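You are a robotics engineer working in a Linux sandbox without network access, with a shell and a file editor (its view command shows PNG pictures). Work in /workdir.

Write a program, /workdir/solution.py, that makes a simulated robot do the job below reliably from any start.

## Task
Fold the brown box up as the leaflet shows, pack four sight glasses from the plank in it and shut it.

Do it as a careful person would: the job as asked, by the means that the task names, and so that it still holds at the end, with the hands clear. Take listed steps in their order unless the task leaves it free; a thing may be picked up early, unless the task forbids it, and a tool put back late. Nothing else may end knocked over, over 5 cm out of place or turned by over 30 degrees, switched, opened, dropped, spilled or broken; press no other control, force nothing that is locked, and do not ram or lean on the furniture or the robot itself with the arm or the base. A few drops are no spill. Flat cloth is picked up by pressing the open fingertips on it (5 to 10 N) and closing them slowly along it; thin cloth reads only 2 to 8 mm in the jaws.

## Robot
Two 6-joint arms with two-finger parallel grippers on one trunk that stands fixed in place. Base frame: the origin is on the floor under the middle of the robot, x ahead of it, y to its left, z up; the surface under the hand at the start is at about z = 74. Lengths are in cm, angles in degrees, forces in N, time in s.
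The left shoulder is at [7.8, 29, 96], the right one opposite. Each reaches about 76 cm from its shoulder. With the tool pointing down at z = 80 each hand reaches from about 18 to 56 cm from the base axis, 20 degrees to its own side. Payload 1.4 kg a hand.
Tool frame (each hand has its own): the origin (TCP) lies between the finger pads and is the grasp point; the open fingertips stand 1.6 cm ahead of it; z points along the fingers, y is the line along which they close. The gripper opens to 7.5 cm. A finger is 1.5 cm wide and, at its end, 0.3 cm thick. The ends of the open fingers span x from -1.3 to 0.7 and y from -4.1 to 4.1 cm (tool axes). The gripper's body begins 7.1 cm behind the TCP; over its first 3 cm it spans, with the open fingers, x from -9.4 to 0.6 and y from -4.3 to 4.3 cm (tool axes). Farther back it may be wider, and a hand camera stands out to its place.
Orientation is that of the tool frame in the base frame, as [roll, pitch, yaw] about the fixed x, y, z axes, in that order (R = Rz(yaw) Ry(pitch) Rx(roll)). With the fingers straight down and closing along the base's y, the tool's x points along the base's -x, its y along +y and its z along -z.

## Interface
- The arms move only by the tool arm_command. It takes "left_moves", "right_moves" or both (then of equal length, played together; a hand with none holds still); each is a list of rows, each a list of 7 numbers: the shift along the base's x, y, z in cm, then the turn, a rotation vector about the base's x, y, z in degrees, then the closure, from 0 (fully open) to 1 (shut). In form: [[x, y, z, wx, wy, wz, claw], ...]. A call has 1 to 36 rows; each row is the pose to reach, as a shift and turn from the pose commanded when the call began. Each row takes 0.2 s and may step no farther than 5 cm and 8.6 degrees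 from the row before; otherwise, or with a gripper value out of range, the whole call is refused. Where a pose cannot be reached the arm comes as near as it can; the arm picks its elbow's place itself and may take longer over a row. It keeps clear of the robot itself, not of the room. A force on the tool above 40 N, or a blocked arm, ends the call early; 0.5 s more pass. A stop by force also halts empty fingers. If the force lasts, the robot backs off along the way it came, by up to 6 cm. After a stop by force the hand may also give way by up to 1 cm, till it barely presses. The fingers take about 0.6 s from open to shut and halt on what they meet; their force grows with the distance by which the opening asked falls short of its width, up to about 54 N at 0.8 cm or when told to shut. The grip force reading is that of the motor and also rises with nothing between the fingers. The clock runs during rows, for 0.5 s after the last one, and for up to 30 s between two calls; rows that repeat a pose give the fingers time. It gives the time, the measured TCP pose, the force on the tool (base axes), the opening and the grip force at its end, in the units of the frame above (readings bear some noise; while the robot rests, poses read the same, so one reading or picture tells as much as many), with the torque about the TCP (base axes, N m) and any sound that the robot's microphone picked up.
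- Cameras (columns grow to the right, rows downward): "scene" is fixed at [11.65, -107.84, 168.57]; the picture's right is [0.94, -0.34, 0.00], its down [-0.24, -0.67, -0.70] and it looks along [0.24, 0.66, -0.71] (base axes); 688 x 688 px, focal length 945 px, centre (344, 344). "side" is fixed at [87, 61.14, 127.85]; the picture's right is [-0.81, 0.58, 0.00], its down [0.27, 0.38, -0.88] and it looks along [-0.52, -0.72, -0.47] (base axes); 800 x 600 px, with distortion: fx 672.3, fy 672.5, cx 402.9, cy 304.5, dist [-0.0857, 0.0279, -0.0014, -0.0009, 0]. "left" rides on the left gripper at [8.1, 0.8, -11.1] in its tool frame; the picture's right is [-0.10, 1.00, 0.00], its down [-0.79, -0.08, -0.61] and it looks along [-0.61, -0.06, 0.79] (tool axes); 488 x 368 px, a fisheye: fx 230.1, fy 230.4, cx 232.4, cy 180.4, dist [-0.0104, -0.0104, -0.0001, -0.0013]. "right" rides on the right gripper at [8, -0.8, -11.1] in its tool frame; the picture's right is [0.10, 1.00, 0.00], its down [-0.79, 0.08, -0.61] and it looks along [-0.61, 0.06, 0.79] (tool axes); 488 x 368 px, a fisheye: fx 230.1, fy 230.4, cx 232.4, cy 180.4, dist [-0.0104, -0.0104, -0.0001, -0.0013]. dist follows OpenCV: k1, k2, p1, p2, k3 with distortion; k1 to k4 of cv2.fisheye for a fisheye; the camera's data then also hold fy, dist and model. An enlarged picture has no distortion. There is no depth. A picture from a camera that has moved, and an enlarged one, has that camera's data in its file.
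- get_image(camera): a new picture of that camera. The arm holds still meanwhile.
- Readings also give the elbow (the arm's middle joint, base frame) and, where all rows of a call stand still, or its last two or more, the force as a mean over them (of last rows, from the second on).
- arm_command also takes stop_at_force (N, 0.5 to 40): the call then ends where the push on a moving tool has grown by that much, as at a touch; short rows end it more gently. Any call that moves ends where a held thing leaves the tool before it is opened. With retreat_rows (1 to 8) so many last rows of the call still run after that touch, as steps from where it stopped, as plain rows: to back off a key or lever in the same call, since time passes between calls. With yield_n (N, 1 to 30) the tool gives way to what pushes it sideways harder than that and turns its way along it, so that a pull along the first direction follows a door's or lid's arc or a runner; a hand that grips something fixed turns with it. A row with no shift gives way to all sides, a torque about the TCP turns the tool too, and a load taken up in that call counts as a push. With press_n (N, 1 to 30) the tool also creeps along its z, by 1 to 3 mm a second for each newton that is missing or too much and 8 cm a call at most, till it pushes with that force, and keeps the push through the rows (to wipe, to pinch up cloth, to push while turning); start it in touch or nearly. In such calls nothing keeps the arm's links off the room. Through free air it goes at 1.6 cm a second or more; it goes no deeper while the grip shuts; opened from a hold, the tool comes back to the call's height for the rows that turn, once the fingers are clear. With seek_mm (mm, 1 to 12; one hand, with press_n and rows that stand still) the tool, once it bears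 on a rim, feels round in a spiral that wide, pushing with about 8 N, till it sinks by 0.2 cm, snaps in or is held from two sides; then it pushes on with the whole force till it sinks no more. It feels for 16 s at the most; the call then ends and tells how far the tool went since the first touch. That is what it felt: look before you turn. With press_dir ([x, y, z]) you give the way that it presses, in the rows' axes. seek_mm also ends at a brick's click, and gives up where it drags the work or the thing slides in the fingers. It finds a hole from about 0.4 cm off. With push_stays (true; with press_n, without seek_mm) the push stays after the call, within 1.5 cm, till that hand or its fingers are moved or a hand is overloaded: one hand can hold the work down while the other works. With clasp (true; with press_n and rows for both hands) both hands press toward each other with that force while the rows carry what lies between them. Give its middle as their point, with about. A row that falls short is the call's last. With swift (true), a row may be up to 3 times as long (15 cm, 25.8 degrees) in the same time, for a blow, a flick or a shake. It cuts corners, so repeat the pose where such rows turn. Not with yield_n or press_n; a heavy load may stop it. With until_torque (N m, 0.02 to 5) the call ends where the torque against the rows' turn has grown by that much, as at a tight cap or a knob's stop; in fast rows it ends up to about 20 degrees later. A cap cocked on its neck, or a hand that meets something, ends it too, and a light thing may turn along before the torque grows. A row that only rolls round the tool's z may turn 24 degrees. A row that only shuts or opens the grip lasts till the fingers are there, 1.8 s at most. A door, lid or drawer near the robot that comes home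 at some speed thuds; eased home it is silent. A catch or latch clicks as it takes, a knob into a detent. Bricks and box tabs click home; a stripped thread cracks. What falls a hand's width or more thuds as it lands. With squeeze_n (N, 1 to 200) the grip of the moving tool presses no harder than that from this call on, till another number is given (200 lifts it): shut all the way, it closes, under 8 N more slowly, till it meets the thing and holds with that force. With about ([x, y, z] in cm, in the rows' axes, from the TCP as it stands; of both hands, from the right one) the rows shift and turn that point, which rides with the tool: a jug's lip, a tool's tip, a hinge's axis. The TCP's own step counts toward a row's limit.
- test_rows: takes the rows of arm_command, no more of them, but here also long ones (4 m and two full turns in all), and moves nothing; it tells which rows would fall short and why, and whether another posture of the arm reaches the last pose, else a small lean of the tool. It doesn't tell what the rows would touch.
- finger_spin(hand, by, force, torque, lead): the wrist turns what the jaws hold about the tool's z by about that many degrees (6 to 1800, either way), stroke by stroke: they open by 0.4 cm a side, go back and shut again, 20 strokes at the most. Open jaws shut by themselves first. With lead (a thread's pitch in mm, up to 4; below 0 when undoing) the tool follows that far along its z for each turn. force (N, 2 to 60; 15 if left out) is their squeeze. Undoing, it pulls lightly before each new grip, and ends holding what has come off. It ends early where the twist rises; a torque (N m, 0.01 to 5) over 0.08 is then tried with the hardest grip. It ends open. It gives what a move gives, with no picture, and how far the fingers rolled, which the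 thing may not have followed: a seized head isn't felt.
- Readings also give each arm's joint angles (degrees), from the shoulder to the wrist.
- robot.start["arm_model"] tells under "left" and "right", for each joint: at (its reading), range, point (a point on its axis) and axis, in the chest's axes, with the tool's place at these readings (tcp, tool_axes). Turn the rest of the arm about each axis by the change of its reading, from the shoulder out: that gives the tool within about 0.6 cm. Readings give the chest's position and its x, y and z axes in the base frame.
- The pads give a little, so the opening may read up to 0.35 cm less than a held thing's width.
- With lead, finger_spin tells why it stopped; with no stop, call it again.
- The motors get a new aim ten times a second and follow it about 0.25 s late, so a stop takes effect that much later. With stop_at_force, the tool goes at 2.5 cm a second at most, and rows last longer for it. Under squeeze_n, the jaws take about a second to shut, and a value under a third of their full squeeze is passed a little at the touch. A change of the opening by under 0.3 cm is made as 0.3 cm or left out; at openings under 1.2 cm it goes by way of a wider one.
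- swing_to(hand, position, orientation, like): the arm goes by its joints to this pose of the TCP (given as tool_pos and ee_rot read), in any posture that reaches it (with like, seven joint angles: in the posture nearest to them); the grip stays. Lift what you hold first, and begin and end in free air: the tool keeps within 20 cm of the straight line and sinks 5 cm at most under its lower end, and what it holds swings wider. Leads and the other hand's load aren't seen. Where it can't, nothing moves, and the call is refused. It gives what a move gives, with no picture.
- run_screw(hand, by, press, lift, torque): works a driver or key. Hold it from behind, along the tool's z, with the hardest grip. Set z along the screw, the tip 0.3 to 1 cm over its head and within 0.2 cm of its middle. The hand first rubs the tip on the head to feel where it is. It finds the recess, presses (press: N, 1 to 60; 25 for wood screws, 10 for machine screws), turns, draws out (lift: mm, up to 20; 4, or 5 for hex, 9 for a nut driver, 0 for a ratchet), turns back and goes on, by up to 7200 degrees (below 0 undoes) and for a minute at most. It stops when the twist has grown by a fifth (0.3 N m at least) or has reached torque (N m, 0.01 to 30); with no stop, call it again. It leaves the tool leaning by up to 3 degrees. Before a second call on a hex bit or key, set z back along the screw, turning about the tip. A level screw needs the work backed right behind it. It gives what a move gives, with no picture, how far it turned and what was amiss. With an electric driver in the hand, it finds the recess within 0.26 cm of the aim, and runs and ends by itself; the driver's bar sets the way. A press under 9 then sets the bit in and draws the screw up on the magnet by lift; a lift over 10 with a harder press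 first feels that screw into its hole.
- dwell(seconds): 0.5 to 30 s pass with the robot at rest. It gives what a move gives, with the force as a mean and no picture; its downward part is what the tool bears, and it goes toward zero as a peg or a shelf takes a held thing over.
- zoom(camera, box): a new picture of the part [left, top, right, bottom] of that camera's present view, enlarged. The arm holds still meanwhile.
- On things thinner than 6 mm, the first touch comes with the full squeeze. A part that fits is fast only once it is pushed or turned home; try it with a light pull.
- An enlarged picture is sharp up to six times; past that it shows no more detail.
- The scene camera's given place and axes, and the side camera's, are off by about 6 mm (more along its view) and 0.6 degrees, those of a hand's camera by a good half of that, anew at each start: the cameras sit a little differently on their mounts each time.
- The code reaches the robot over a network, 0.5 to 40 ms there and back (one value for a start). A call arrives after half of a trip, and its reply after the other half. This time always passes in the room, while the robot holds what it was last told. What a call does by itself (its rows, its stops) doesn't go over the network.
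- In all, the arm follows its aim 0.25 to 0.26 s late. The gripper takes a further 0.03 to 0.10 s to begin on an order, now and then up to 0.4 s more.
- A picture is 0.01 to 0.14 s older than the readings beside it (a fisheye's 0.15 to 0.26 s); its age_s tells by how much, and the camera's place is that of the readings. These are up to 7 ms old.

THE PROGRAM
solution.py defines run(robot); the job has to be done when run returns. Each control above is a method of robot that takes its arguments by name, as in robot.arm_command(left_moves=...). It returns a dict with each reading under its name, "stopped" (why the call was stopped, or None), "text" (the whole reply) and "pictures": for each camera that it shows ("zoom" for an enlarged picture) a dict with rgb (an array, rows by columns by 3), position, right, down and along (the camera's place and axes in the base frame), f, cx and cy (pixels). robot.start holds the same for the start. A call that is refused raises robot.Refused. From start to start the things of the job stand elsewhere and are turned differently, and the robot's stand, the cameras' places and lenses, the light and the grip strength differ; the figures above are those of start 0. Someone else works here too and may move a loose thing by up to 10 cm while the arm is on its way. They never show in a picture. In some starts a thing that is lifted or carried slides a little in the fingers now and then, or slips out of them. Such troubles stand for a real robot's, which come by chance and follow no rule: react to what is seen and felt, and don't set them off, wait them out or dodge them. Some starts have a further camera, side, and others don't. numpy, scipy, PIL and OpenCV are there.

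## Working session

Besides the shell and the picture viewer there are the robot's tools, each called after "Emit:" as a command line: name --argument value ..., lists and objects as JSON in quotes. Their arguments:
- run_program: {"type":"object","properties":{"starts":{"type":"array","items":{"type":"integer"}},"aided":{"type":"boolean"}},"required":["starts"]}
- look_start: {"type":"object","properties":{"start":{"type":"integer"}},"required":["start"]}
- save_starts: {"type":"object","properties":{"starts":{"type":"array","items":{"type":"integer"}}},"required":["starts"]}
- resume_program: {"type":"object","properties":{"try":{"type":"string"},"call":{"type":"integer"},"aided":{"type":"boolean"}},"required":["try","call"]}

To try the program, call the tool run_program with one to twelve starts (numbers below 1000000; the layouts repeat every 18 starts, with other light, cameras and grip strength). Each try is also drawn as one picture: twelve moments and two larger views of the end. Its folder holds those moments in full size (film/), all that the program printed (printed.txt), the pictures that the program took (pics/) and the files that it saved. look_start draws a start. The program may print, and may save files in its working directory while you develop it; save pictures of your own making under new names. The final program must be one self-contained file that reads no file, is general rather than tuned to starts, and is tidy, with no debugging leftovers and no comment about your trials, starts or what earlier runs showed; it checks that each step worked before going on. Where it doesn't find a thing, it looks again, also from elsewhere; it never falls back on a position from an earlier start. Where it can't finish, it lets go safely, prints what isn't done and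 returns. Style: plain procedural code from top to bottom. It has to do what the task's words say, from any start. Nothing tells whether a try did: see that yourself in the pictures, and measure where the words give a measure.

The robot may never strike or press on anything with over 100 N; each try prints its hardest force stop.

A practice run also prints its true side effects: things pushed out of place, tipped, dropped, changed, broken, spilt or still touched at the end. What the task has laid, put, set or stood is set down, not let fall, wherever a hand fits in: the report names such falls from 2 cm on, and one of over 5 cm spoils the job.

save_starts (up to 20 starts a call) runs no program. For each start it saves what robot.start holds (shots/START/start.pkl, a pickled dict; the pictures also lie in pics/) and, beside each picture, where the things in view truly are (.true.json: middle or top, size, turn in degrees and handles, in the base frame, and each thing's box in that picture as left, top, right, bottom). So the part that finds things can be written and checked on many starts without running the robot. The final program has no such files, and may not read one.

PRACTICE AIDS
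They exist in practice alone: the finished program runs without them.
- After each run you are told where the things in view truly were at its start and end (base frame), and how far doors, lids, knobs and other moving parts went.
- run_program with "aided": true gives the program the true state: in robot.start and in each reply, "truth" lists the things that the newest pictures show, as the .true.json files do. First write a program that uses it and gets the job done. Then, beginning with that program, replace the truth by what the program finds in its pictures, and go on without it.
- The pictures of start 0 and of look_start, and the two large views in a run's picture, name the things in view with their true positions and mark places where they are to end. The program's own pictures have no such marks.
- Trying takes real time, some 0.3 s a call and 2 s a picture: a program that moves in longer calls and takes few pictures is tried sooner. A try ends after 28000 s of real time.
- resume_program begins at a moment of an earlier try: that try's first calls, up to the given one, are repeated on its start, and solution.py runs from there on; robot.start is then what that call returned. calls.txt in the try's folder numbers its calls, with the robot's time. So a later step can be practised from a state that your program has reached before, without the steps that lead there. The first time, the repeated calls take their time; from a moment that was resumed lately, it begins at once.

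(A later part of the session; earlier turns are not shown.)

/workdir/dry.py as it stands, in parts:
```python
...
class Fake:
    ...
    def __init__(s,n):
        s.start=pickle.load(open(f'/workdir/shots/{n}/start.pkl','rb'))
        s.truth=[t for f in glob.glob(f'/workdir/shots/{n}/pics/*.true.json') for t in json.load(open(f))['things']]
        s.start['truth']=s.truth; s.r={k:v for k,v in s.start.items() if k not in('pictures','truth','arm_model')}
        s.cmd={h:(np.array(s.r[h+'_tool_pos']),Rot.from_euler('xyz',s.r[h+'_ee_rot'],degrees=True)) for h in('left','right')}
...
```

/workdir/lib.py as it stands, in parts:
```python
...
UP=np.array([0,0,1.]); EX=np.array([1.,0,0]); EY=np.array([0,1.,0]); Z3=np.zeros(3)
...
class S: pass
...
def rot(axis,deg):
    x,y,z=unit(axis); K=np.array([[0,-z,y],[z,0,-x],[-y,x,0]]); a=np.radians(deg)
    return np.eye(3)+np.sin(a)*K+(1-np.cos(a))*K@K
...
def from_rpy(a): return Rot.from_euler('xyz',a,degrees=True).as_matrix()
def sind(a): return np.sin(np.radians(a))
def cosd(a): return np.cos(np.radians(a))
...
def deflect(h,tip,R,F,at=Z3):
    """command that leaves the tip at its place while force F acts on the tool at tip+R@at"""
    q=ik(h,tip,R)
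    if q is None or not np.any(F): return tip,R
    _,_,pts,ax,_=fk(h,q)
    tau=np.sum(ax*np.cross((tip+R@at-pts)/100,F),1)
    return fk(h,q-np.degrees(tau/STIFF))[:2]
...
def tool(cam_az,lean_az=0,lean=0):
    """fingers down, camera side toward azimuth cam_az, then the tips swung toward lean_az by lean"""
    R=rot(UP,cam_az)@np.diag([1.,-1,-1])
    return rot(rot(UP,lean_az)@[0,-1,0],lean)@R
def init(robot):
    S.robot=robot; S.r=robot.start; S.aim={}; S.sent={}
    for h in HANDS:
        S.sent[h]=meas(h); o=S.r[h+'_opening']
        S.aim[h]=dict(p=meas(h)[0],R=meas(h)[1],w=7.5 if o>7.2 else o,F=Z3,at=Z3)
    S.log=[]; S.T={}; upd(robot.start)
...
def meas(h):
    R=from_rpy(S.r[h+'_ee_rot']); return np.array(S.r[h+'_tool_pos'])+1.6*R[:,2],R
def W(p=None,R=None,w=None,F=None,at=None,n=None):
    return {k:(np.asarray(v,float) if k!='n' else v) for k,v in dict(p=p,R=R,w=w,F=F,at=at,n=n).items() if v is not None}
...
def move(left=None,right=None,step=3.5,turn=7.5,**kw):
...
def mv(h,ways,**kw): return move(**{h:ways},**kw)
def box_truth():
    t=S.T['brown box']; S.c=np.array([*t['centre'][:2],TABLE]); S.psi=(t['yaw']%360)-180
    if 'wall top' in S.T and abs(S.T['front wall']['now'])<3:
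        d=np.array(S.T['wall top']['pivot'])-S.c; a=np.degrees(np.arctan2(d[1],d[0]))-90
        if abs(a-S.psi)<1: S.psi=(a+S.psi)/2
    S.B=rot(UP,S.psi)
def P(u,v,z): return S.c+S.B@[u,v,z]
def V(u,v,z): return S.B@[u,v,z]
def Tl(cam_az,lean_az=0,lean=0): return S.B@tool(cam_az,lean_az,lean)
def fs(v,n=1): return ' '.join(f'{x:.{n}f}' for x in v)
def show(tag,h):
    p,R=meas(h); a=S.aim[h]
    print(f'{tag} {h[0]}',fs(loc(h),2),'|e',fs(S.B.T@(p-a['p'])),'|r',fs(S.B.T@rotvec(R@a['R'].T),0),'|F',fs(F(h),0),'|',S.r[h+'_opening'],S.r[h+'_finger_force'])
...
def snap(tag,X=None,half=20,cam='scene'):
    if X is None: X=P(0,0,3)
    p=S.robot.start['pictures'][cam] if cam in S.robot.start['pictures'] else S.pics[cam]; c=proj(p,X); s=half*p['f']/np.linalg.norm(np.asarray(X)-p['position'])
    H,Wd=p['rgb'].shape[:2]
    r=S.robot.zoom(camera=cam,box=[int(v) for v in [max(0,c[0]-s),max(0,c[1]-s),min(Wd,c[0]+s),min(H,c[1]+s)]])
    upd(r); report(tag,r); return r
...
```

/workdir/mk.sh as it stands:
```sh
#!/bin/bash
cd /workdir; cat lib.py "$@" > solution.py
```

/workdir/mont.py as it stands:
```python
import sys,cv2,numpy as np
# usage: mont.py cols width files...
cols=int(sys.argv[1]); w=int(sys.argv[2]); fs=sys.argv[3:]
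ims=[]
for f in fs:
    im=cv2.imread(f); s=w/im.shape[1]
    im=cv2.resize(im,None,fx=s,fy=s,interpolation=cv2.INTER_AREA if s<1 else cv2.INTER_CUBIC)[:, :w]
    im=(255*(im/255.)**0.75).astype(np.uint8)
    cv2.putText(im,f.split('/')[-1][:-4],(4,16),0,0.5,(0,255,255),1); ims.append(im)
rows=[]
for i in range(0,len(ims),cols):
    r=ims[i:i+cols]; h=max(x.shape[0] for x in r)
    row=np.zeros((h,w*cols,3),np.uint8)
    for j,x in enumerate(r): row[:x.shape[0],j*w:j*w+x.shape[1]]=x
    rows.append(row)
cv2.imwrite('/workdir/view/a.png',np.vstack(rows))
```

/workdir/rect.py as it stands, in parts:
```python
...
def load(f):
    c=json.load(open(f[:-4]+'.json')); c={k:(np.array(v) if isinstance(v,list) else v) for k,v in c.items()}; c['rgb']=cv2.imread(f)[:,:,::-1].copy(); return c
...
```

Emit:
run_program --starts '[15]' --aided true

```text
start 15: the program ran to its end; ended at 33 s after 34 calls; force stops 0; side effects: none; picture: runs/022_start15/film.png
truly, at the start (base frame, cm): brown box middle [43.7, -16.9, 74.1], turned -174.0 degrees; sight glass middle [48.5, 8.7, 75.8], turned 80.0 degrees; brown box inside top [43.7, -17.1, 74.3], turned -174.0 degrees; sight glass middle [32.5, 8.7, 75.8], turned 0.0 degrees; sight glass middle [56.5, 8.7, 75.8], turned 120.0 degrees; sight glass middle [40.5, 8.7, 75.8], turned 40.0 degrees; plank middle [44.5, 8.7, 74.4], turned -90.0 degrees; brown box right side middle [33.4, -18.0, 74.1], turned to 0.0 degrees (shut 90.0, open 0.0); brown box right front ear middle [32.3, -7.0, 74.1], turned to -0.0 degrees (shut 90.0, open 0.0); brown box inner wall middle [42.1, -1.3, 74.1], turned to 0.0 degrees (shut 90.0, open 0.0); brown box wall top middle [42.3, -3.7, 74.1], turned to -0.0 degrees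 (shut 90.0, open 0.0); brown box front wall middle [42.6, -6.2, 74.1], turned to -0.0 degrees (shut 90.0, open 0.0); brown box right back ear middle [34.5, -28.7, 74.1], turned to 0.0 degrees (shut 90.0, open 0.0); brown box back wall middle [44.8, -27.7, 74.1], turned to -0.0 degrees (shut 90.0, open 0.0); brown box left front ear middle [52.8, -4.9, 74.1], turned to -0.0 degrees (shut 90.0, open 0.0); duster middle [64.8, 21.9, 76.0], its own corners [[53.0, 22.4, 74.1], [65.1, 27.8, 74.1], [76.0, 13.9, 76.5], [72.8, 23.3, 75.8]], 21% lying open
truly, at the end (base frame, cm): brown box middle [43.5, -16.9, 74.1], turned -174.0 degrees; sight glass middle [48.5, 8.7, 75.8], turned 80.0 degrees; brown box inside top [43.5, -17.1, 74.3], turned -174.0 degrees; sight glass middle [32.5, 8.7, 75.8], turned 0.0 degrees; sight glass middle [56.5, 8.7, 75.8], turned 120.0 degrees; sight glass middle [40.5, 8.7, 75.8], turned 40.0 degrees; brown box left side middle [53.8, -15.8, 74.2], turned to 0.1 degrees (shut 90.0, open 0.0); brown box left back ear middle [54.8, -26.5, 74.2], turned to 0.3 degrees (shut 90.0, open 0.0); brown box left front ear middle [52.6, -4.9, 74.2], turned to 0.1 degrees (shut 90.0, open 0.0); brown box front wall middle [42.4, -6.1, 74.2], turned to 0.0 degrees (shut 90.0, open 0.0); brown box back wall middle [44.6, -27.7, 74.2], turned to 0.1 degrees (shut 90.0, open 0.0); brown box wall top middle [42.1, -3.6, 74.2], turned to -0.0 degrees (shut 90.0, open 0.0); brown box inner wall middle [41.9, -1.2, 74.2], turned to -0.0 degrees (shut 90.0, open 0.0); brown box right side middle [33.2, -17.9, 74.2], turned to 0.1 degrees (shut 90.0, open 0.0); brown box left lid wing middle [55.0, -37.2, 74.2], turned to 0.0 degrees (shut 90.0, open 0.0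); brown box right back ear middle [34.4, -28.6, 74.2], turned to 0.1 degrees (shut 90.0, open 0.0)
truly, parts that move: brown box right side turns from 90 (shut) to 0 (open) degrees: 0 at the start, 0 to 14.8 on the way, 0.1 at the end; brown box right front ear turns from 90 (shut) to 0 (open) degrees: -0 at the start, -0 to -0 on the way, 0 at the end; brown box inner wall turns from 90 (shut) to 0 (open) degrees: 0 at the start, 0 to 0 on the way, -0 at the end; brown box wall top turns from 90 (shut) to 0 (open) degrees: -0 at the start, -0 to -0 on the way, -0 at the end; brown box front wall turns from 90 (shut) to 0 (open) degrees: -0 at the start, -0 to 0.1 on the way, 0 at the end; brown box right back ear turns from 90 (shut) to 0 (open) degrees: 0 at the start, 0 to 0.1 on the way, 0.1 at the end; brown box back wall turns from 90 (shut) to 0 (open) degrees: -0 at the start, -0 to 0.1 on the way, 0.1 at the end; brown box left front ear turns from 90 (shut) to 0 (open) degrees: -0 at the start, -0 to 0.1 on the way, 0.1 at the end
down r -10.48 0.15 -0.15 |e -0.1 0.1 -0.3 |r 1 0 0 |F -0 -1 8 | 6.89 0.1
close r -10.10 0.16 -0.25 |e 0.3 0.2 -0.1 |r 1 -1 0 |F 0 1 16 | 5.45 1.8
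== c box 43.4 -16.9 6
3 r -10.08 0.06 -0.12 |e 0.2 0.1 -0.1 |r 0 -1 0 |F -3 1 15 | 5.35 10.9
== 3 box 43.4 -16.9 6; NS 3
7 r -10.09 0.06 0.11 |e -0.0 0.1 -0.0 |r -0 -0 0 |F -3 2 16 | 5.04 13.3
== 7 box 43.4 -16.9 6; NS 8
12 r -10.15 0.04 0.40 |e -0.2 0.0 0.1 |r -0 0 -0 |F -4 2 18 | 4.76 11.5
== 12 box 43.4 -16.9 6; NS 15
20 r -10.03 0.06 0.75 |e -0.4 0.1 0.2 |r 0 0 -1 |F -2 1 19 | 4.3 0.0
== 20 box 43.4 -16.9 6
30 r -9.70 0.07 1.01 |e -0.3 0.1 0.2 |r -0 0 -1 |F -3 1 20 | 3.88 0.1
== 30 box 43.4 -16.9 6
== rel box 43.4 -16.9 6
down r 9.78 0.13 -0.17 |e -0.6 0.1 -0.3 |r 1 1 -0 |F 5 1 16 | 6.94 0.2
close r 9.51 0.11 -0.29 |e -0.9 0.1 -0.1 |r 1 2 -0 |F -4 -0 19 | 5.42 3.3
== c box 43.5 -16.9 6
3 r 9.42 0.12 -0.14 |e -0.8 0.1 -0.1 |r 1 2 -0 |F 1 2 19 | 5.09 0.1
== 3 box 43.5 -16.9 6
7 r 9.25 0.13 -0.00 |e -0.8 0.1 -0.1 |r 1 2 0 |F 1 3 21 | 4.78 0.0
== 7 box 43.5 -16.9 6
12 r 9.10 0.15 0.17 |e -0.8 0.2 -0.1 |r 0 2 0 |F -1 2 21 | 4.44 0.0
== 12 box 43.5 -16.9 6
20 r 8.86 0.15 0.31 |e -0.8 0.2 -0.2 |r 0 2 1 |F -2 2 22 | 4.07 0.1
== 20 box 43.5 -16.9 6
30 r 8.61 0.12 0.52 |e -0.8 0.1 -0.3 |r -0 2 0 |F -4 2 24 | 4.04 0.1
== 30 box 43.5 -16.9 6
== rel box 43.5 -16.9 6
```

```bash
cd /workdir
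cat > e1.py <<'E'
def land(h,p,R,w,N):
    mv(h,[W(p+4*UP,R,w,Z3),W(p+1*UP)]); mv(h,[W(p-0.6*UP),W(n=1)],step=.4)
    p=p.copy(); p[2]=meas(h)[0][2]
    mv(h,[W(p,F=N*UP,n=3)]); show('down',h)
    return p
def compass(h,cam,out,v,N,tilts,w1,u=10.0):
    o=V(cosd(out),sind(out),0); mid=P(0,v,0)+o*u
    R0=Tl(cam); side=-np.sign(R0[:,1]@o)
    mid=land(h,mid,R0,7.5,N)
    w=7.5
    while w>4.6:
        w-=.35; mv(h,[W(w=w)])
        if S.r[h+'_finger_force']>w1: break
    show('close',h); snap('c',mid,7)
    w0=S.r[h+'_opening']; inner=mid-o*w0/2
    for t,dw in tilts:
        R=Tl(cam,out,t); ww=max(0,w0+dw)
        mv(h,[W(inner-R[:,1]*side*ww/2,R,ww,at=[0,side*ww/2,0])],turn=2); show(t,h); snap(t,mid,7)
    mv(h,[W(F=Z3,n=2),W(S.aim[h]['p']+(1.5*UP),w=7.5,n=3),W(S.aim[h]['p']+7*UP)]); snap('rel',mid,7)
def run(robot):
    init(robot); box_truth()
    move(right=[W(P(-10,-4,12),Tl(270))],left=[W([25,25,95],tool(180))])
    for out in (180,0):
        compass('right',270,out,0,28,[(12,-.6),(20,-.85),(28,-1.1),(36,-1.4)],8,9.7)
        box_truth()
        compass('right',270,out,0,28,[(12,-.6),(20,-.85),(30,-1.5),(35,-3),(35,-6)],6,9.7)
        mv('right',[W(P(0,0,12),Tl(270))])
E
./mk.sh e1.py; python3 dry.py 15
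```

```text
15 [('UNREACH right 6 7 -5.1', '== rel '), ('UNREACH right 6 7 -5.9', '== rel ')]
```

```bash
cd /workdir; sed -i "s/W(S.aim\[h\]\['p'\]+7\*UP)\]/W(S.aim[h]['p']+7*UP,Tl(cam,out,15))]/" e1.py; ./mk.sh e1.py; python3 dry.py 15
```

```text
15 []
```

Emit:
run_program --starts '[15]' --aided true

```text
start 15: the program ran to its end; ended at 82 s after 91 calls; force stops 0; side effects: none; picture: runs/023_start15/film.png
truly, at the start (base frame, cm): brown box middle [43.7, -16.9, 74.1], turned -174.0 degrees; sight glass middle [48.5, 8.7, 75.8], turned 80.0 degrees; brown box inside top [43.7, -17.1, 74.3], turned -174.0 degrees; sight glass middle [32.5, 8.7, 75.8], turned 0.0 degrees; sight glass middle [56.5, 8.7, 75.8], turned 120.0 degrees; sight glass middle [40.5, 8.7, 75.8], turned 40.0 degrees; plank middle [44.5, 8.7, 74.4], turned -90.0 degrees; brown box right side middle [33.4, -18.0, 74.1], turned to 0.0 degrees (shut 90.0, open 0.0); brown box right front ear middle [32.3, -7.0, 74.1], turned to -0.0 degrees (shut 90.0, open 0.0); brown box inner wall middle [42.1, -1.3, 74.1], turned to 0.0 degrees (shut 90.0, open 0.0); brown box wall top middle [42.3, -3.7, 74.1], turned to -0.0 degrees (shut 90.0, open 0.0); brown box front wall middle [42.6, -6.2, 74.1], turned to -0.0 degrees (shut 90.0, open 0.0); brown box right back ear middle [34.5, -28.7, 74.1], turned to 0.0 degrees (shut 90.0, open 0.0); brown box back wall middle [44.8, -27.7, 74.1], turned to -0.0 degrees (shut 90.0, open 0.0); brown box left front ear middle [52.8, -4.9, 74.1], turned to -0.0 degrees (shut 90.0, open 0.0); duster middle [64.8, 21.9, 76.0], its own corners [[53.0, 22.4, 74.1], [65.1, 27.8, 74.1], [76.0, 13.9, 76.5], [72.8, 23.3, 75.8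]], 21% lying open
truly, at the end (base frame, cm): brown box middle [44.1, -17.2, 74.1], turned -175.0 degrees; sight glass middle [48.5, 8.7, 75.8], turned 80.0 degrees; brown box inside top [44.2, -17.3, 74.3], turned -175.0 degrees; sight glass middle [32.5, 8.7, 75.8], turned 0.0 degrees; sight glass middle [56.5, 8.7, 75.8], turned 120.0 degrees; sight glass middle [40.5, 8.7, 75.8], turned 40.0 degrees; brown box left side middle [54.4, -16.3, 74.2], turned to 0.2 degrees (shut 90.0, open 0.0); brown box back wall middle [45.1, -28.0, 74.1], turned to -0.0 degrees (shut 90.0, open 0.0); brown box right side middle [33.9, -18.0, 74.5], turned to 9.2 degrees (shut 90.0, open 0.0); brown box front wall middle [43.2, -6.4, 74.2], turned to 0.4 degrees (shut 90.0, open 0.0); brown box wall top middle [43.0, -3.9, 74.2], turned to -0.0 degrees (shut 90.0, open 0.0); brown box left back ear middle [55.3, -27.0, 74.2], turned to 0.6 degrees (shut 90.0, open 0.0); brown box left front ear middle [53.5, -5.3, 74.2], turned to 0.4 degrees (shut 90.0, open 0.0); brown box right back ear middle [34.8, -28.8, 74.5], turned to 0.1 degrees (shut 90.0, open 0.0); brown box right front ear middle [33.0, -7.0, 74.5], turned to -0.0 degrees (shut 90.0, open 0.0); brown box inner wall middle [42.8, -1.5, 74.2], turned to -0.0 degrees (shut 90.0, open 0.0)
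truly, parts that move: brown box right side turns from 90 (shut) to 0 (open) degrees: 0 at the start, 0 to 30.1 on the way, 9.2 at the end; brown box right front ear turns from 90 (shut) to 0 (open) degrees: -0 at the start, -0 to -0 on the way, -0 at the end; brown box inner wall turns from 90 (shut) to 0 (open) degrees: 0 at the start, 0 to 0 on the way, -0 at the end; brown box wall top turns from 90 (shut) to 0 (open) degrees: -0 at the start, -0 to -0 on the way, -0 at the end; brown box front wall turns from 90 (shut) to 0 (open) degrees: -0 at the start, -0 to 0.4 on the way, 0.4 at the end; brown box right back ear turns from 90 (shut) to 0 (open) degrees: 0 at the start, 0 to 0.1 on the way, 0.1 at the end; brown box back wall turns from 90 (shut) to 0 (open) degrees: -0 at the start, -0 to 0.2 on the way, -0 at the end; brown box left front ear turns from 90 (shut) to 0 (open) degrees: -0 at the start, -0 to 0.4 on the way, 0.4 at the end
-0.1 0.0 |r -0 0 0 |F -3 2 24 | 5.81 16.0
== 12 box 43.3 -16.9 6; NS 18
20 r -9.56 0.01 0.80 |e -0.4 0.0 0.1 |r -1 1 -1 |F -2 2 24 | 5.22 0.0
== 20 box 43.4 -16.9 6; NS 3
28 r -9.20 -0.01 1.06 |e -0.3 -0.0 0.1 |r -0 0 -1 |F -3 2 26 | 4.8 0.0
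== 28 box 43.4 -16.9 6; NS 3
36 r -8.85 0.02 1.35 |e -0.3 0.0 0.2 |r -1 0 -0 |F -2 1 25 | 4.51 0.0
== 36 box 43.4 -16.9 6; NS 3
== rel box 43.6 -16.9 6; NS 3
down r -9.98 -0.09 -0.25 |e -0.3 -0.1 -0.1 |r -0 0 0 |F -1 2 21 | 7.45 0.0
close r -9.87 0.01 -0.31 |e -0.2 0.0 -0.1 |r -0 0 0 |F 0 -0 20 | 5.92 10.1
== c box 43.3 -16.9 6; NS 3
12 r -9.72 -0.06 0.43 |e -0.4 -0.1 0.1 |r -1 1 -0 |F -3 2 25 | 5.6 15.6
== 12 box 43.3 -16.9 6; NS 19
20 r -9.57 -0.08 0.83 |e -0.5 -0.1 0.1 |r -0 1 -0 |F -5 1 24 | 5.35 8.4
== 20 box 43.3 -16.9 6; NS 30
30 r -9.25 -0.00 1.10 |e -0.6 -0.0 0.2 |r -1 1 -1 |F -3 1 22 | 4.26 0.0
== 30 box 43.5 -16.9 5; NS 9
35 r -8.58 -0.03 0.85 |e -0.6 -0.0 0.2 |r -1 1 -1 |F -4 -0 23 | 2.81 0.2
== 35 box 43.4 -16.9 5; NS 9
35 r -7.36 -0.07 -0.02 |e -0.6 -0.1 0.2 |r -0 1 -0 |F -7 -0 22 | 0.0 39.3
== 35 box 43.4 -16.9 5; NS 9
== rel box 44.4 -17.1 5; NS 9
down r 9.26 0.17 -0.32 |e -0.4 0.2 -0.3 |r 1 1 -0 |F 2 2 22 | 7.46 0.0
close r 8.82 0.28 -0.33 |e -0.9 0.3 -0.3 |r 1 2 -0 |F -3 1 21 | 4.46 5.6
== c box 44.5 -17.1 5; FbE 1; NS 9
12 r 8.45 0.29 -0.09 |e -0.9 0.3 -0.5 |r 1 2 1 |F -0 1 23 | 3.79 0.1
== 12 box 44.5 -17.1 5; FbE 1; NS 9
20 r 8.14 0.23 0.06 |e -1.0 0.2 -0.6 |r 1 3 1 |F 0 1 24 | 3.76 0.1
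== 20 box 44.5 -17.1 5; FbE 1; NS 9
28 r 7.84 0.22 0.11 |e -1.1 0.2 -0.7 |r 0 3 1 |F -3 2 24 | 3.37 0.0
== 28 box 44.5 -17.1 4; FbE 1; NS 9
36 r 7.52 0.20 -0.02 |e -1.2 0.2 -0.9 |r 0 3 1 |F -2 2 26 | 2.95 0.0
== 36 box 44.5 -17.1 4; FbE 1; NS 9
== rel box 44.4 -17.1 5; FbE 1; NS 9
down r 9.36 -0.03 -0.25 |e -0.3 -0.0 -0.3 |r -0 1 -0 |F 2 0 23 | 7.46 0.1
close r 8.84 -0.04 -0.30 |e -0.9 -0.0 -0.3 |r 0 2 -0 |F -5 0 21 | 4.48 5.1
== c box 44.5 -17.1 5; FbE 1; NS 9
12 r 8.46 0.07 0.01 |e -0.9 0.1 -0.4 |r 0 2 0 |F 0 1 22 | 3.79 0.0
== 12 box 44.5 -17.1 5; FbE 1; NS 9
20 r 8.05 0.00 0.07 |e -1.1 0.0 -0.6 |r 0 3 1 |F 1 1 21 | 3.76 0.1
== 20 box 44.5 -17.1 5; FbE 1; NS 9
30 r 7.64 -0.05 0.11 |e -1.1 -0.0 -0.7 |r -0 3 1 |F -1 2 23 | 3.12 0.0
== 30 box 44.5 -17.1 4; FbE 1; NS 9
35 r 6.96 -0.02 -0.36 |e -1.1 -0.0 -0.8 |r -0 3 0 |F -0 1 23 | 1.31 0.0
== 35 box 44.6 -17.1 4; FbE 1; NS 9
35 r 6.39 -0.00 -0.79 |e -1.1 -0.0 -0.8 |r 0 3 0 |F -1 1 21 | 0.0 39.4
== 35 box 44.7 -17.1 4; FbE 1; NS 9
== rel box 44.1 -17.2 5; FbE 1; NS 9
```

```bash
cd /workdir; ls runs/023_start15/pics | grep png | tr '\n' ' '; f=($(ls runs/023_start15/pics/*zoom*.png)); python3 mont.py 3 1200 ${f[0]} ${f[1]} ${f[8]} ${f[13]} ${f[14]} ${f[16]}
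```

```text
000_left.png 000_right.png 000_scene.png 000_side.png 012_zoom.png 014_zoom.png 016_zoom.png 018_zoom.png 021_zoom.png 023_zoom.png 034_zoom.png 036_zoom.png 038_zoom.png 040_zoom.png 042_zoom.png 045_zoom.png 047_zoom.png 064_zoom.png 066_zoom.png 068_zoom.png 070_zoom.png 073_zoom.png 075_zoom.png 091_zoom.png 093_zoom.png 095_zoom.png 097_zoom.png 100_zoom.png 102_zoom.png 104_zoom.png 
```

View /workdir/view/a.png

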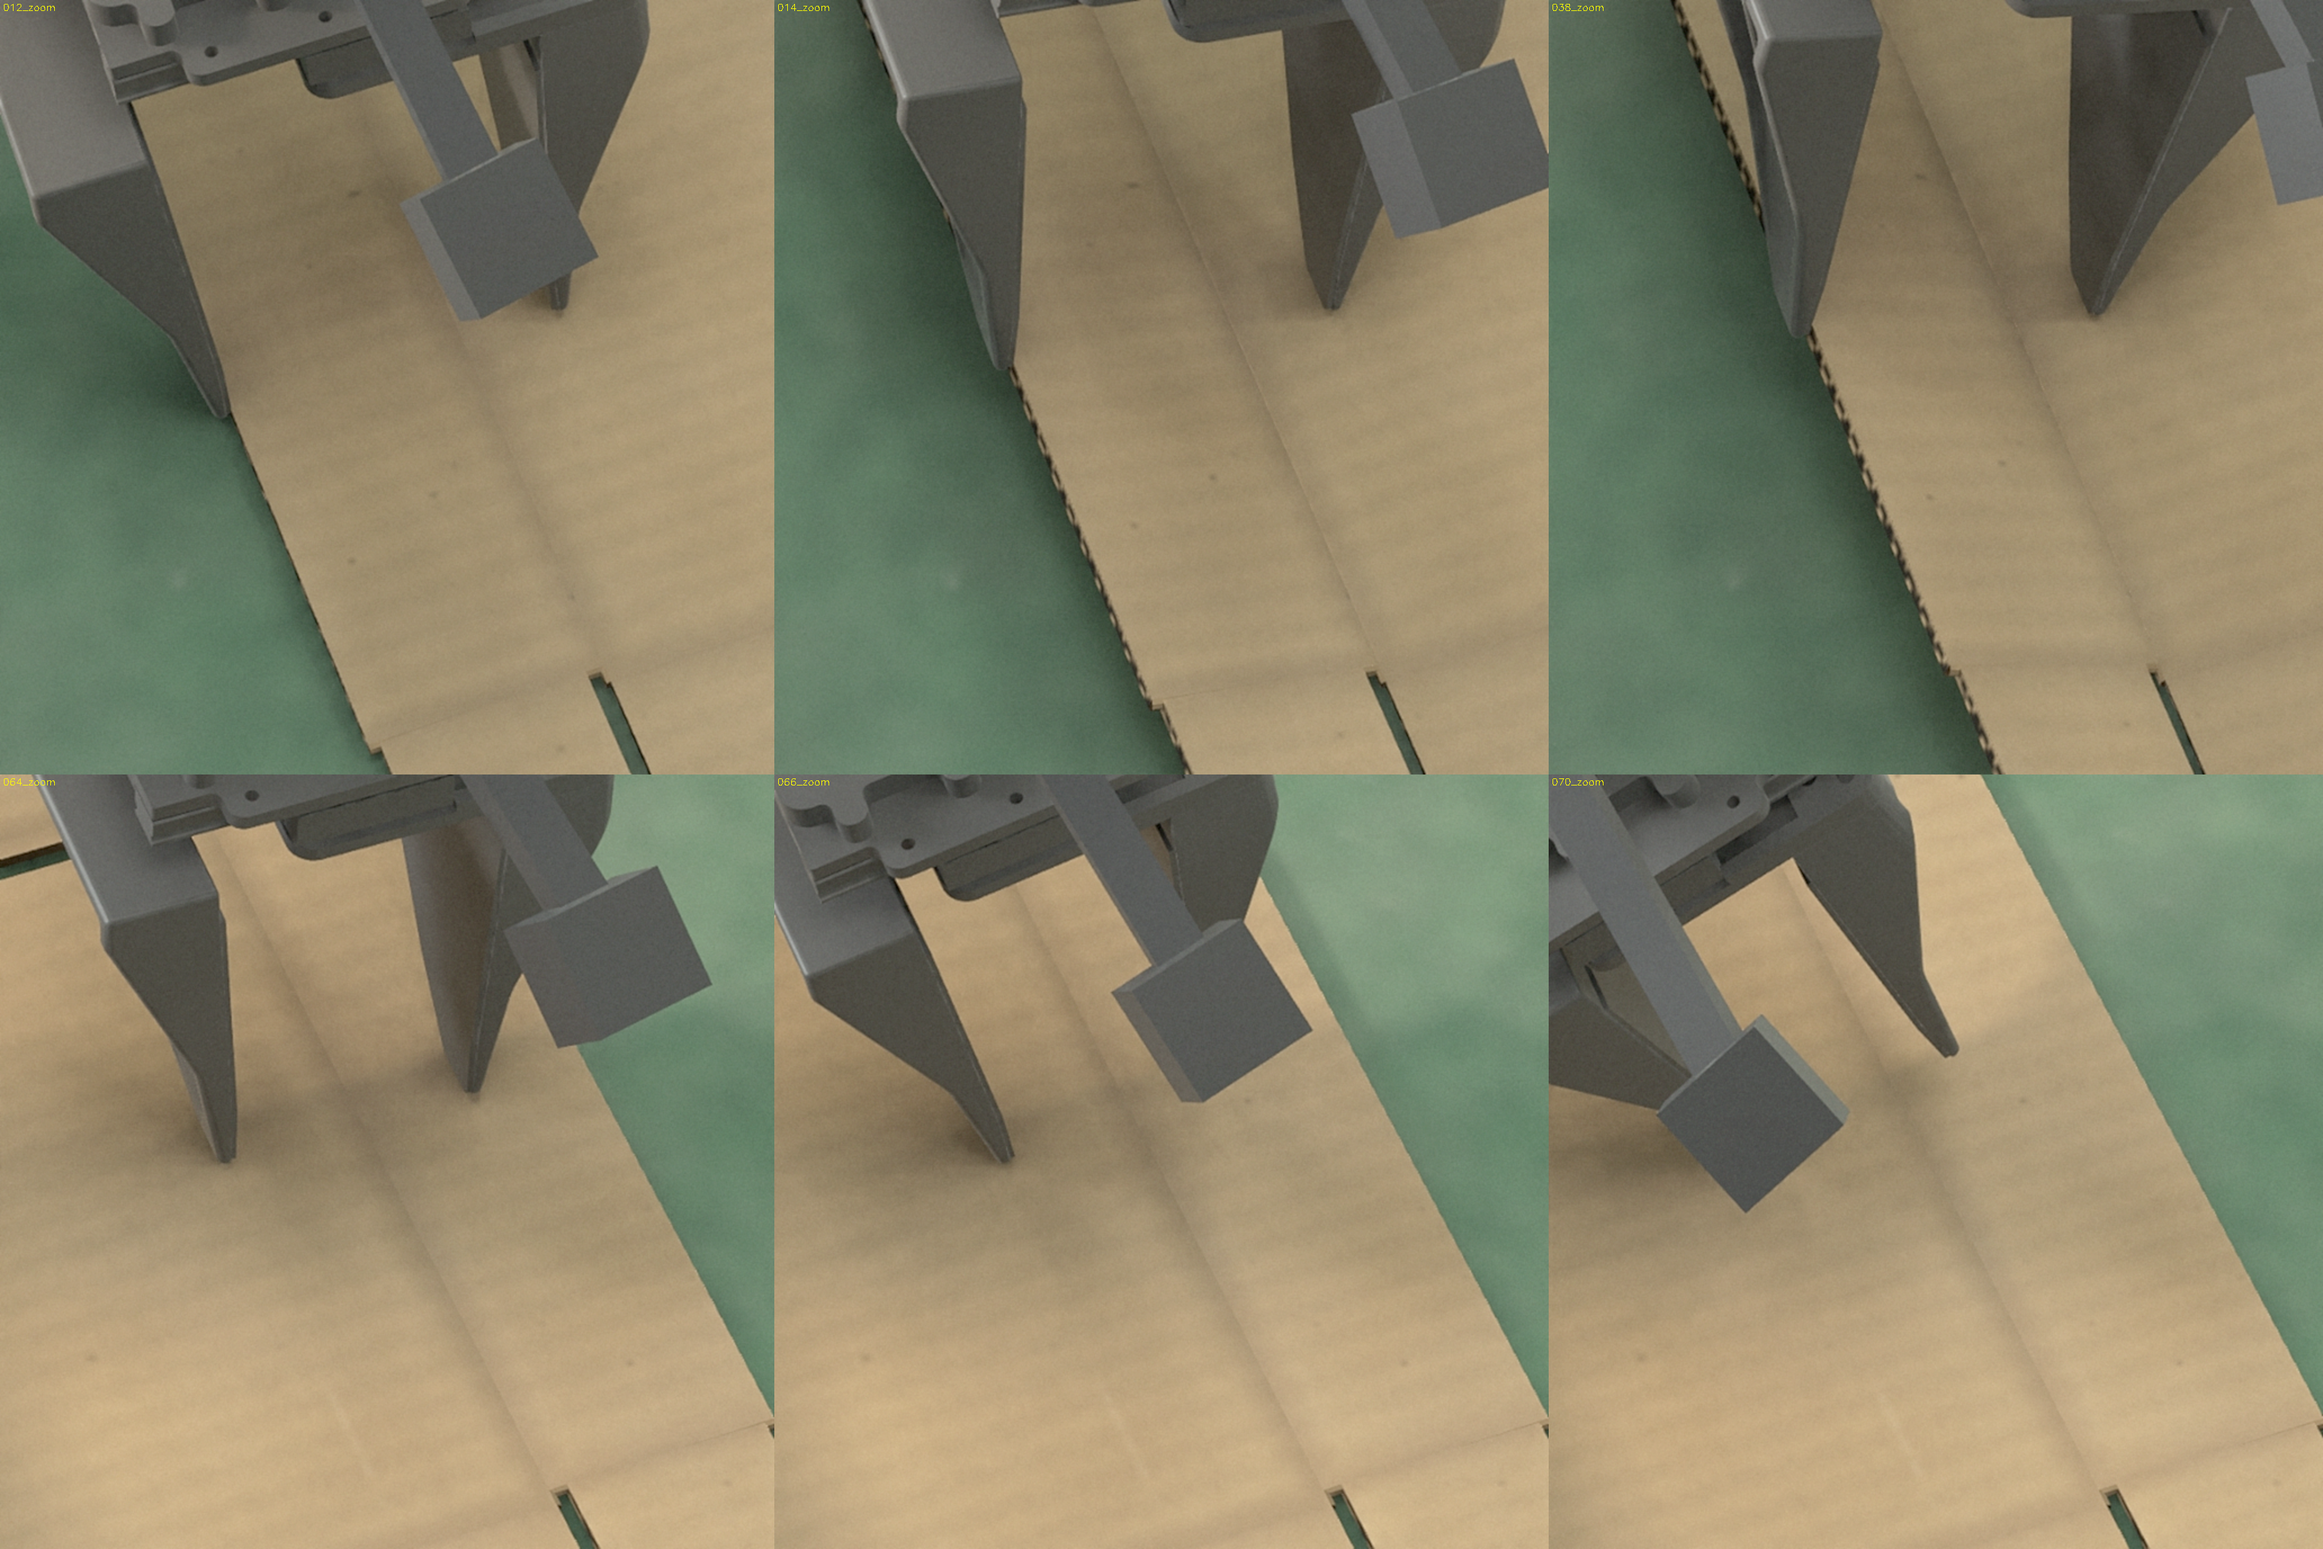

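```bash
cd /workdir; cat mont.py; cat > e1.py <<'E'
def land(h,p,R,w,N):
    mv(h,[W(p+4*UP,R,w,Z3),W(p+1*UP)]); mv(h,[W(p-0.6*UP),W(n=1)],step=.4)
    p=p.copy(); p[2]=meas(h)[0][2]
    mv(h,[W(p,F=N*UP,n=3)])
    return p
def compass(h,cam,out,v,N,tilts,u,turn):
    o=V(cosd(out),sind(out),0); mid=P(0,v,0)+o*u
    R0=Tl(cam); side=-np.sign(R0[:,1]@o)
    mid=land(h,mid,R0,7.5,N)
    w=7.5
    while w>4.6:
        w-=.35; mv(h,[W(w=w)])
        if S.r[h+'_finger_force']>8: break
    show('close',h)
    w0=S.r[h+'_opening']; inner=mid-o*w0/2; ways=[]
    for t,dw in tilts:
        R=Tl(cam,out,t); ww=max(0,w0+dw)
        ways.append(W(inner-R[:,1]*side*ww/2,R,ww,at=[0,side*ww/2,0]))
    mv(h,ways,turn=turn); show(t,h); snap(t,mid,7)
    mv(h,[W(F=Z3,n=2),W(S.aim[h]['p']+(1.5*UP),w=7.5,n=3),W(S.aim[h]['p']+7*UP,Tl(cam,out,15))]); snap('rel',mid,7)
def run(robot):
    init(robot); box_truth()
    move(right=[W(P(-10,-4,12),Tl(270))],left=[W([25,25,95],tool(180))])
    for out,u in ((180,9.9),(0,10.9)):
        compass('right',270,out,0,28,[(0,-.5),(14,-.7),(28,-1.1)],u,7)
        box_truth()
        compass('right',270,out,0,28,[(0,-.5),(14,-.8),(28,-1.3),(35,-2)],u,7)
        box_truth()
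        compass('right',270,out,0,28,[(0,-.5),(14,-.9),(28,-1.6),(35,-3),(35,-6)],u,7)
        mv('right',[W(P(0,0,12),Tl(270))])
E
./mk.sh e1.py; python3 dry.py 15
```

```text
import sys,cv2,numpy as np
# usage: mont.py cols width files...
cols=int(sys.argv[1]); w=int(sys.argv[2]); fs=sys.argv[3:]
ims=[]
for f in fs:
    im=cv2.imread(f); s=w/im.shape[1]
    im=cv2.resize(im,None,fx=s,fy=s,interpolation=cv2.INTER_AREA if s<1 else cv2.INTER_CUBIC)[:, :w]
    im=(255*(im/255.)**0.75).astype(np.uint8)
    cv2.putText(im,f.split('/')[-1][:-4],(4,16),0,0.5,(0,255,255),1); ims.append(im)
rows=[]
for i in range(0,len(ims),cols):
    r=ims[i:i+cols]; h=max(x.shape[0] for x in r)
    row=np.zeros((h,w*cols,3),np.uint8)
    for j,x in enumerate(r): row[:x.shape[0],j*w:j*w+x.shape[1]]=x
    rows.append(row)
cv2.imwrite('/workdir/view/a.png',np.vstack(rows))
15 []
```

Emit:
run_program --starts '[15]' --aided true

```text
start 15: the program ran to its end; ended at 95 s after 86 calls; force stops 1, the hardest at 40 N; side effects: none; picture: runs/024_start15/film.png
truly, at the start (base frame, cm): brown box middle [43.7, -16.9, 74.1], turned -174.0 degrees; sight glass middle [48.5, 8.7, 75.8], turned 80.0 degrees; brown box inside top [43.7, -17.1, 74.3], turned -174.0 degrees; sight glass middle [32.5, 8.7, 75.8], turned 0.0 degrees; sight glass middle [56.5, 8.7, 75.8], turned 120.0 degrees; sight glass middle [40.5, 8.7, 75.8], turned 40.0 degrees; plank middle [44.5, 8.7, 74.4], turned -90.0 degrees; brown box right side middle [33.4, -18.0, 74.1], turned to 0.0 degrees (shut 90.0, open 0.0); brown box right front ear middle [32.3, -7.0, 74.1], turned to -0.0 degrees (shut 90.0, open 0.0); brown box inner wall middle [42.1, -1.3, 74.1], turned to 0.0 degrees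 (shut 90.0, open 0.0); brown box wall top middle [42.3, -3.7, 74.1], turned to -0.0 degrees (shut 90.0, open 0.0); brown box front wall middle [42.6, -6.2, 74.1], turned to -0.0 degrees (shut 90.0, open 0.0); brown box right back ear middle [34.5, -28.7, 74.1], turned to 0.0 degrees (shut 90.0, open 0.0); brown box back wall middle [44.8, -27.7, 74.1], turned to -0.0 degrees (shut 90.0, open 0.0); brown box left front ear middle [52.8, -4.9, 74.1], turned to -0.0 degrees (shut 90.0, open 0.0); duster middle [64.8, 21.9, 76.0], its own corners [[53.0, 22.4, 74.1], [65.1, 27.8, 74.1], [76.0, 13.9, 76.5], [72.8, 23.3, 75.8]], 21% lying open
truly, at the end (base frame, cm): brown box middle [45.6, -17.8, 74.1], turned -179.0 degrees; sight glass middle [48.5, 8.7, 75.8], turned 80.0 degrees; brown box inside top [45.6, -17.9, 74.3], turned -179.0 degrees; sight glass middle [32.5, 8.7, 75.8], turned 0.0 degrees; sight glass middle [56.5, 8.7, 75.8], turned 120.0 degrees; sight glass middle [40.5, 8.7, 75.8], turned 40.0 degrees; brown box left side middle [56.0, -17.7, 74.2], turned to 0.3 degrees (shut 90.0, open 0.0); brown box back wall middle [45.8, -28.6, 74.2], turned to 0.0 degrees (shut 90.0, open 0.0); brown box right side middle [35.3, -17.9, 74.3], turned to 4.2 degrees (shut 90.0, open 0.0); brown box front wall middle [45.5, -6.9, 74.2], turned to 0.4 degrees (shut 90.0, open 0.0); brown box wall top middle [45.5, -4.5, 74.2], turned to -0.0 degrees (shut 90.0, open 0.0); brown box left back ear middle [56.1, -28.4, 74.2], turned to 0.5 degrees (shut 90.0, open 0.0); brown box left front ear middle [55.8, -6.6, 74.2], turned to 0.4 degrees (shut 90.0, open 0.0); brown box right back ear middle [35.5, -28.6, 74.3], turned to 0.0 degrees (shut 90.0, open 0.0);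 brown box right front ear middle [35.2, -6.9, 74.3], turned to 0.1 degrees (shut 90.0, open 0.0); brown box inner wall middle [45.5, -2.0, 74.2], turned to -0.0 degrees (shut 90.0, open 0.0)
truly, parts that move: brown box right side turns from 90 (shut) to 0 (open) degrees: 0 at the start, 0 to 9.3 on the way, 4.2 at the end; brown box right front ear turns from 90 (shut) to 0 (open) degrees: -0 at the start, -0 to 0.1 on the way, 0.1 at the end; brown box inner wall turns from 90 (shut) to 0 (open) degrees: 0 at the start, 0 to 0 on the way, -0 at the end; brown box wall top turns from 90 (shut) to 0 (open) degrees: -0 at the start, -0 to -0 on the way, -0 at the end; brown box front wall turns from 90 (shut) to 0 (open) degrees: -0 at the start, -0 to 0.4 on the way, 0.4 at the end; brown box right back ear turns from 90 (shut) to 0 (open) degrees: 0 at the start, 0 to 0.1 on the way, 0 at the end; brown box back wall turns from 90 (shut) to 0 (open) degrees: -0 at the start, -0 to 0.2 on the way, 0 at the end; brown box left front ear turns from 90 (shut) to 0 (open) degrees: -0 at the start, -0 to 0.4 on the way, 0.4 at the end
close r -9.99 0.02 -0.28 |e -0.1 0.0 -0.1 |r -0 -0 0 |F -1 1 20 | 5.98 10.0
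28 r -9.59 0.10 1.13 |e -0.5 0.1 0.2 |r -0 1 -1 |F -5 1 21 | 4.73 0.0
== 28 box 43.6 -16.9 5; NS 3
== rel box 43.8 -17.0 5; NS 3
close r -10.09 -0.03 -0.30 |e -0.2 -0.0 -0.2 |r 0 0 0 |F -0 1 21 | 5.56 10.0
35 r -9.16 0.04 1.03 |e -0.6 0.0 0.1 |r -1 1 -1 |F -5 0 21 | 3.41 0.0
== 35 box 43.6 -17.0 5; NS 6
== rel box 44.1 -17.1 4; NS 6
close r -9.94 -0.04 -0.31 |e -0.0 -0.0 -0.2 |r 0 0 0 |F 1 2 20 | 5.9 9.6
   note {'stopped in row 4 (right hand)': 'the force on the tool passed its limit at 40 N (the readings are from after the stop); the commanded pose is now the measured one'}
STOP stopped in row 4 (right hand): the force on the tool passed its limit 
35 r -10.13 -0.07 0.32 |e 0.0 0.0 0.0 |r 0 0 0 |F 0 1 8 | 4.76 3.5
== 35 box 43.9 -17.1 4; NS 9
== rel box 45.7 -17.7 1; NS 4
close r 9.97 0.23 -0.40 |e -0.9 0.2 -0.4 |r 1 2 -1 |F -0 1 24 | 4.43 6.8
28 r 9.01 0.15 -0.06 |e -1.1 0.2 -0.9 |r 0 2 1 |F -4 2 27 | 3.28 0.2
== 28 box 45.7 -17.7 1; NS 4
== rel box 45.8 -17.8 1; NS 4
UNREACH right 2 4 -99
UNREACH right 0 5 -0.8
close r 9.95 0.01 -0.35 |e -1.0 0.0 -0.4 |r -0 2 -0 |F 0 1 25 | 4.43 2.8
35 r 8.45 -0.08 -0.21 |e -1.2 -0.1 -1.0 |r -0 3 1 |F -4 2 25 | 2.35 0.1
== 35 box 45.9 -17.7 0; NS 4
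== rel box 45.8 -17.8 0; NS 4
UNREACH right 2 4 -99
UNREACH right 0 5 -0.9
UNREACH right 2 3 -0.1
UNREACH right 0 1 -0.1
UNREACH right 0 1 -0.1
UNREACH right 0 1 -0.1
UNREACH right 0 1 -0.1
UNREACH right 0 1 -0.1
UNREACH right 0 1 -0.1
UNREACH right 0 1 -0.1
close r 9.80 -0.01 -0.41 |e -1.1 -0.0 -0.4 |r -0 2 -0 |F -2 -0 23 | 5.3 14.2
35 r 7.06 -0.09 -1.02 |e -1.2 -0.1 -1.0 |r -0 3 1 |F -3 2 26 | 0.0 40.7
== 35 box 46.0 -17.8 0; NS 4
== rel box 45.6 -17.8 1; NS 4
```

```bash
cd /workdir; cat > t.py <<'E'
exec(open('lib.py').read())
for run in ('022','023'):
  L=pickle.load(open(f'runs/{run}_start15/log2.pkl','rb'))
  B=rot(UP,6)
  for i,(c,r,kw) in enumerate(L[:42]):
    R=from_rpy(r['right_ee_rot']); w=r['right_opening']; Fo=np.array(r['right_contact_force'])
    if Fo[2]<12 or w>6.3: continue
    side=np.sign(R[:,1]@B[:,0]); d=-(1.6*R[:,2]+side*w/2*R[:,1])/100
    M=np.array(r['right_moment'])+np.cross(d,Fo)
    print(run,i,'tilt',round(np.degrees(np.arccos(-R[2,2]))),'w',w,'ff',r['right_finger_force'],'F',fs(B.T@Fo),'M',fs(B.T@M,2),'f',round((B.T@M)[1]/w*100,1))
E
python3 t.py
```

```text
022 3 tilt 1 w 5.45 ff 1.8 F 0.4 1.5 15.7 M 0.08 0.58 -0.08 f 10.6
022 4 tilt 2 w 5.35 ff 10.9 F -2.5 1.1 15.2 M 0.01 -0.19 0.06 f -3.6
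022 5 tilt 7 w 5.04 ff 13.3 F -2.6 2.4 16.5 M -0.06 -0.26 0.03 f -5.1
022 6 tilt 12 w 4.76 ff 11.5 F -4.1 1.9 17.8 M -0.02 -0.42 0.16 f -8.7
022 7 tilt 21 w 4.3 ff 0.0 F -2.4 1.1 19.1 M 0.01 -0.13 0.02 f -3.1
022 8 tilt 30 w 3.88 ff 0.1 F -2.6 0.7 19.7 M 0.07 -0.21 -0.06 f -5.4
022 13 tilt 2 w 5.42 ff 3.3 F -3.8 -0.1 18.6 M 0.11 0.20 0.00 f 3.6
022 14 tilt 1 w 5.09 ff 0.1 F 1.1 2.0 19.0 M 0.05 1.09 -0.09 f 21.4
022 15 tilt 5 w 4.78 ff 0.0 F 0.7 2.6 20.9 M 0.02 1.09 -0.13 f 22.9
022 16 tilt 10 w 4.44 ff 0.0 F -0.8 2.1 21.2 M 0.06 1.01 -0.12 f 22.6
022 17 tilt 18 w 4.07 ff 0.1 F -1.6 2.0 21.7 M 0.08 0.92 -0.05 f 22.7
022 18 tilt 28 w 4.04 ff 0.1 F -3.6 2.5 24.1 M 0.08 1.02 -0.01 f 25.1
023 7 tilt 0 w 6.25 ff 7.7 F 0.1 1.6 21.5 M 0.06 0.68 -0.07 f 10.9
023 8 tilt 0 w 5.98 ff 11.9 F -1.2 -0.5 21.0 M 0.03 0.06 0.11 f 1.1
023 9 tilt 13 w 5.81 ff 16.0 F -3.4 2.4 23.7 M 0.01 -0.38 0.13 f -6.6
023 10 tilt 21 w 5.22 ff 0.0 F -2.5 2.2 23.6 M 0.04 -0.21 -0.01 f -4.0
023 11 tilt 28 w 4.8 ff 0.0 F -2.5 1.7 25.7 M 0.05 -0.22 0.06 f -4.5
023 12 tilt 36 w 4.51 ff 0.0 F -2.3 1.1 25.4 M 0.11 -0.18 0.00 f -3.9
023 20 tilt 0 w 6.24 ff 4.9 F 1.6 1.5 19.6 M -0.01 0.54 -0.01 f 8.7
023 21 tilt 0 w 5.92 ff 10.1 F 0.2 -0.4 20.2 M 0.08 -0.00 0.09 f -0.0
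023 22 tilt 13 w 5.6 ff 15.6 F -3.5 2.2 24.6 M 0.02 -0.42 0.14 f -7.5
023 23 tilt 21 w 5.35 ff 8.4 F -4.5 1.2 24.3 M 0.10 -0.44 0.17 f -8.2
023 24 tilt 31 w 4.26 ff 0.0 F -2.8 1.0 21.8 M 0.05 -0.16 -0.06 f -3.7
023 25 tilt 36 w 2.81 ff 0.2 F -4.2 -0.4 22.9 M 0.12 -0.17 0.00 f -6.0
023 26 tilt 36 w 0.0 ff 39.3 F -6.8 -0.3 22.3 M 0.12 -0.18 0.02 f -inf
023 35 tilt 2 w 6.16 ff 5.1 F 1.7 1.2 23.3 M 0.04 1.05 -0.10 f 17.0
023 36 tilt 2 w 5.86 ff 5.6 F -3.9 1.2 22.2 M 0.06 0.42 0.01 f 7.2
023 37 tilt 2 w 5.46 ff 5.2 F -3.2 1.0 21.8 M 0.05 0.46 0.03 f 8.5
023 38 tilt 2 w 5.16 ff 5.5 F 1.2 0.5 22.4 M 0.09 0.64 -0.07 f 12.3
023 39 tilt 2 w 4.76 ff 4.8 F 1.9 1.7 22.9 M 0.03 0.82 -0.08 f 17.2
023 40 tilt 2 w 4.46 ff 5.6 F -2.6 1.3 21.4 M 0.08 0.39 0.01 f 8.8
023 41 tilt 10 w 3.79 ff 0.1 F -0.1 1.3 23.3 M 0.01 0.94 -0.03 f 24.7/workdir/t.py:10: RuntimeWarning: divide by zero encountered in scalar divide
  print(run,i,'tilt',round(np.degrees(np.arccos(-R[2,2]))),'w',w,'ff',r['right_finger_force'],'F',fs(B.T@Fo),'M',fs(B.T@M,2),'f',round((B.T@M)[1]/w*100,1))
```

```bash
cd /workdir; cat > e1.py <<'E'
def land(h,p,R,w,N):
    mv(h,[W(p+4*UP,R,w,Z3),W(p+1*UP)]); mv(h,[W(p-0.6*UP),W(n=1)],step=.4)
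    p=p.copy(); p[2]=meas(h)[0][2]
    mv(h,[W(p,F=N*UP,n=3)])
    return p
def compass(h,cam,out,uv,N,tilts,turn,sq=8):
    o=V(cosd(out),sind(out),0); mid=P(*uv,0)
    R0=Tl(cam); side=-np.sign(R0[:,1]@o)
    mid=land(h,mid,R0,7.5,N)
    w=7.5
    while w>4.6:
        w-=.35; mv(h,[W(w=w)])
        if S.r[h+'_finger_force']>sq: break
    w0=S.r[h+'_opening']; inner=mid-o*w0/2; txt=f'{w0}:'
    for t,dw in tilts:
        R=Tl(cam,out,t); ww=max(0,w0+dw)
        mv(h,[W(inner-R[:,1]*side*ww/2,R,ww,at=[0,side*ww/2,0])],turn=turn)
        txt+=f" {t}/{S.r[h+'_opening']}/{S.r[h+'_finger_force']:.0f}"
        if S.r[h+'_finger_force']<1: break
    print(txt); snap(t,mid,7)
    tip=meas(h)[0]+R[:,1]*side*S.r[h+'_opening']/2
    mv(h,[W(tip-R[:,1]*side*3.75,w=7.5,F=Z3,n=5),W(tip-R[:,1]*side*3.75+2*UP),W(S.aim[h]['p']+7*UP,Tl(cam,out,15))]); snap('rel',mid,7); box_truth()
    return S.T
def run(robot):
    init(robot); box_truth()
    move(right=[W(P(-10,-4,12),Tl(270))],left=[W([25,25,95],tool(180))])
    for i in range(4):
        compass('right',270,180,(-9.9,0),20,[(7,-.35),(14,-.5),(21,-.75),(28,-1.1),(35,-1.6)],3)
        if S.T['right side']['now']>25: break
    mv('right',[W(P(-4,0,12),Tl(270)),W(P(0,5,12),Tl(180))])
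    for i in range(2):
        compass('right',180,90,(10.3,11.2),15,[(10,-.35),(20,-.6),(30,-1.1),(40,-1.8)]+i*[(40,-6)],4,6)
E
./mk.sh e1.py; sed -i 's/s.truth; s.r={/s.truth; s.r={/' dry.py; python3 dry.py 15
```

```text
15 [('UNREACH right 2 6 -99', 'UNREACH right '), ('UNREACH right 0 5 -99', 'UNREACH right '), ('UNREACH right 0 3 -99', 'UNREACH right '), ('UNREACH right 0 1 -99', 'UNREACH right '), ('UNREACH right 0 1 -99', 'UNREACH right '), ('UNREACH right 0 1 -99', 'UNREACH right ')]
```

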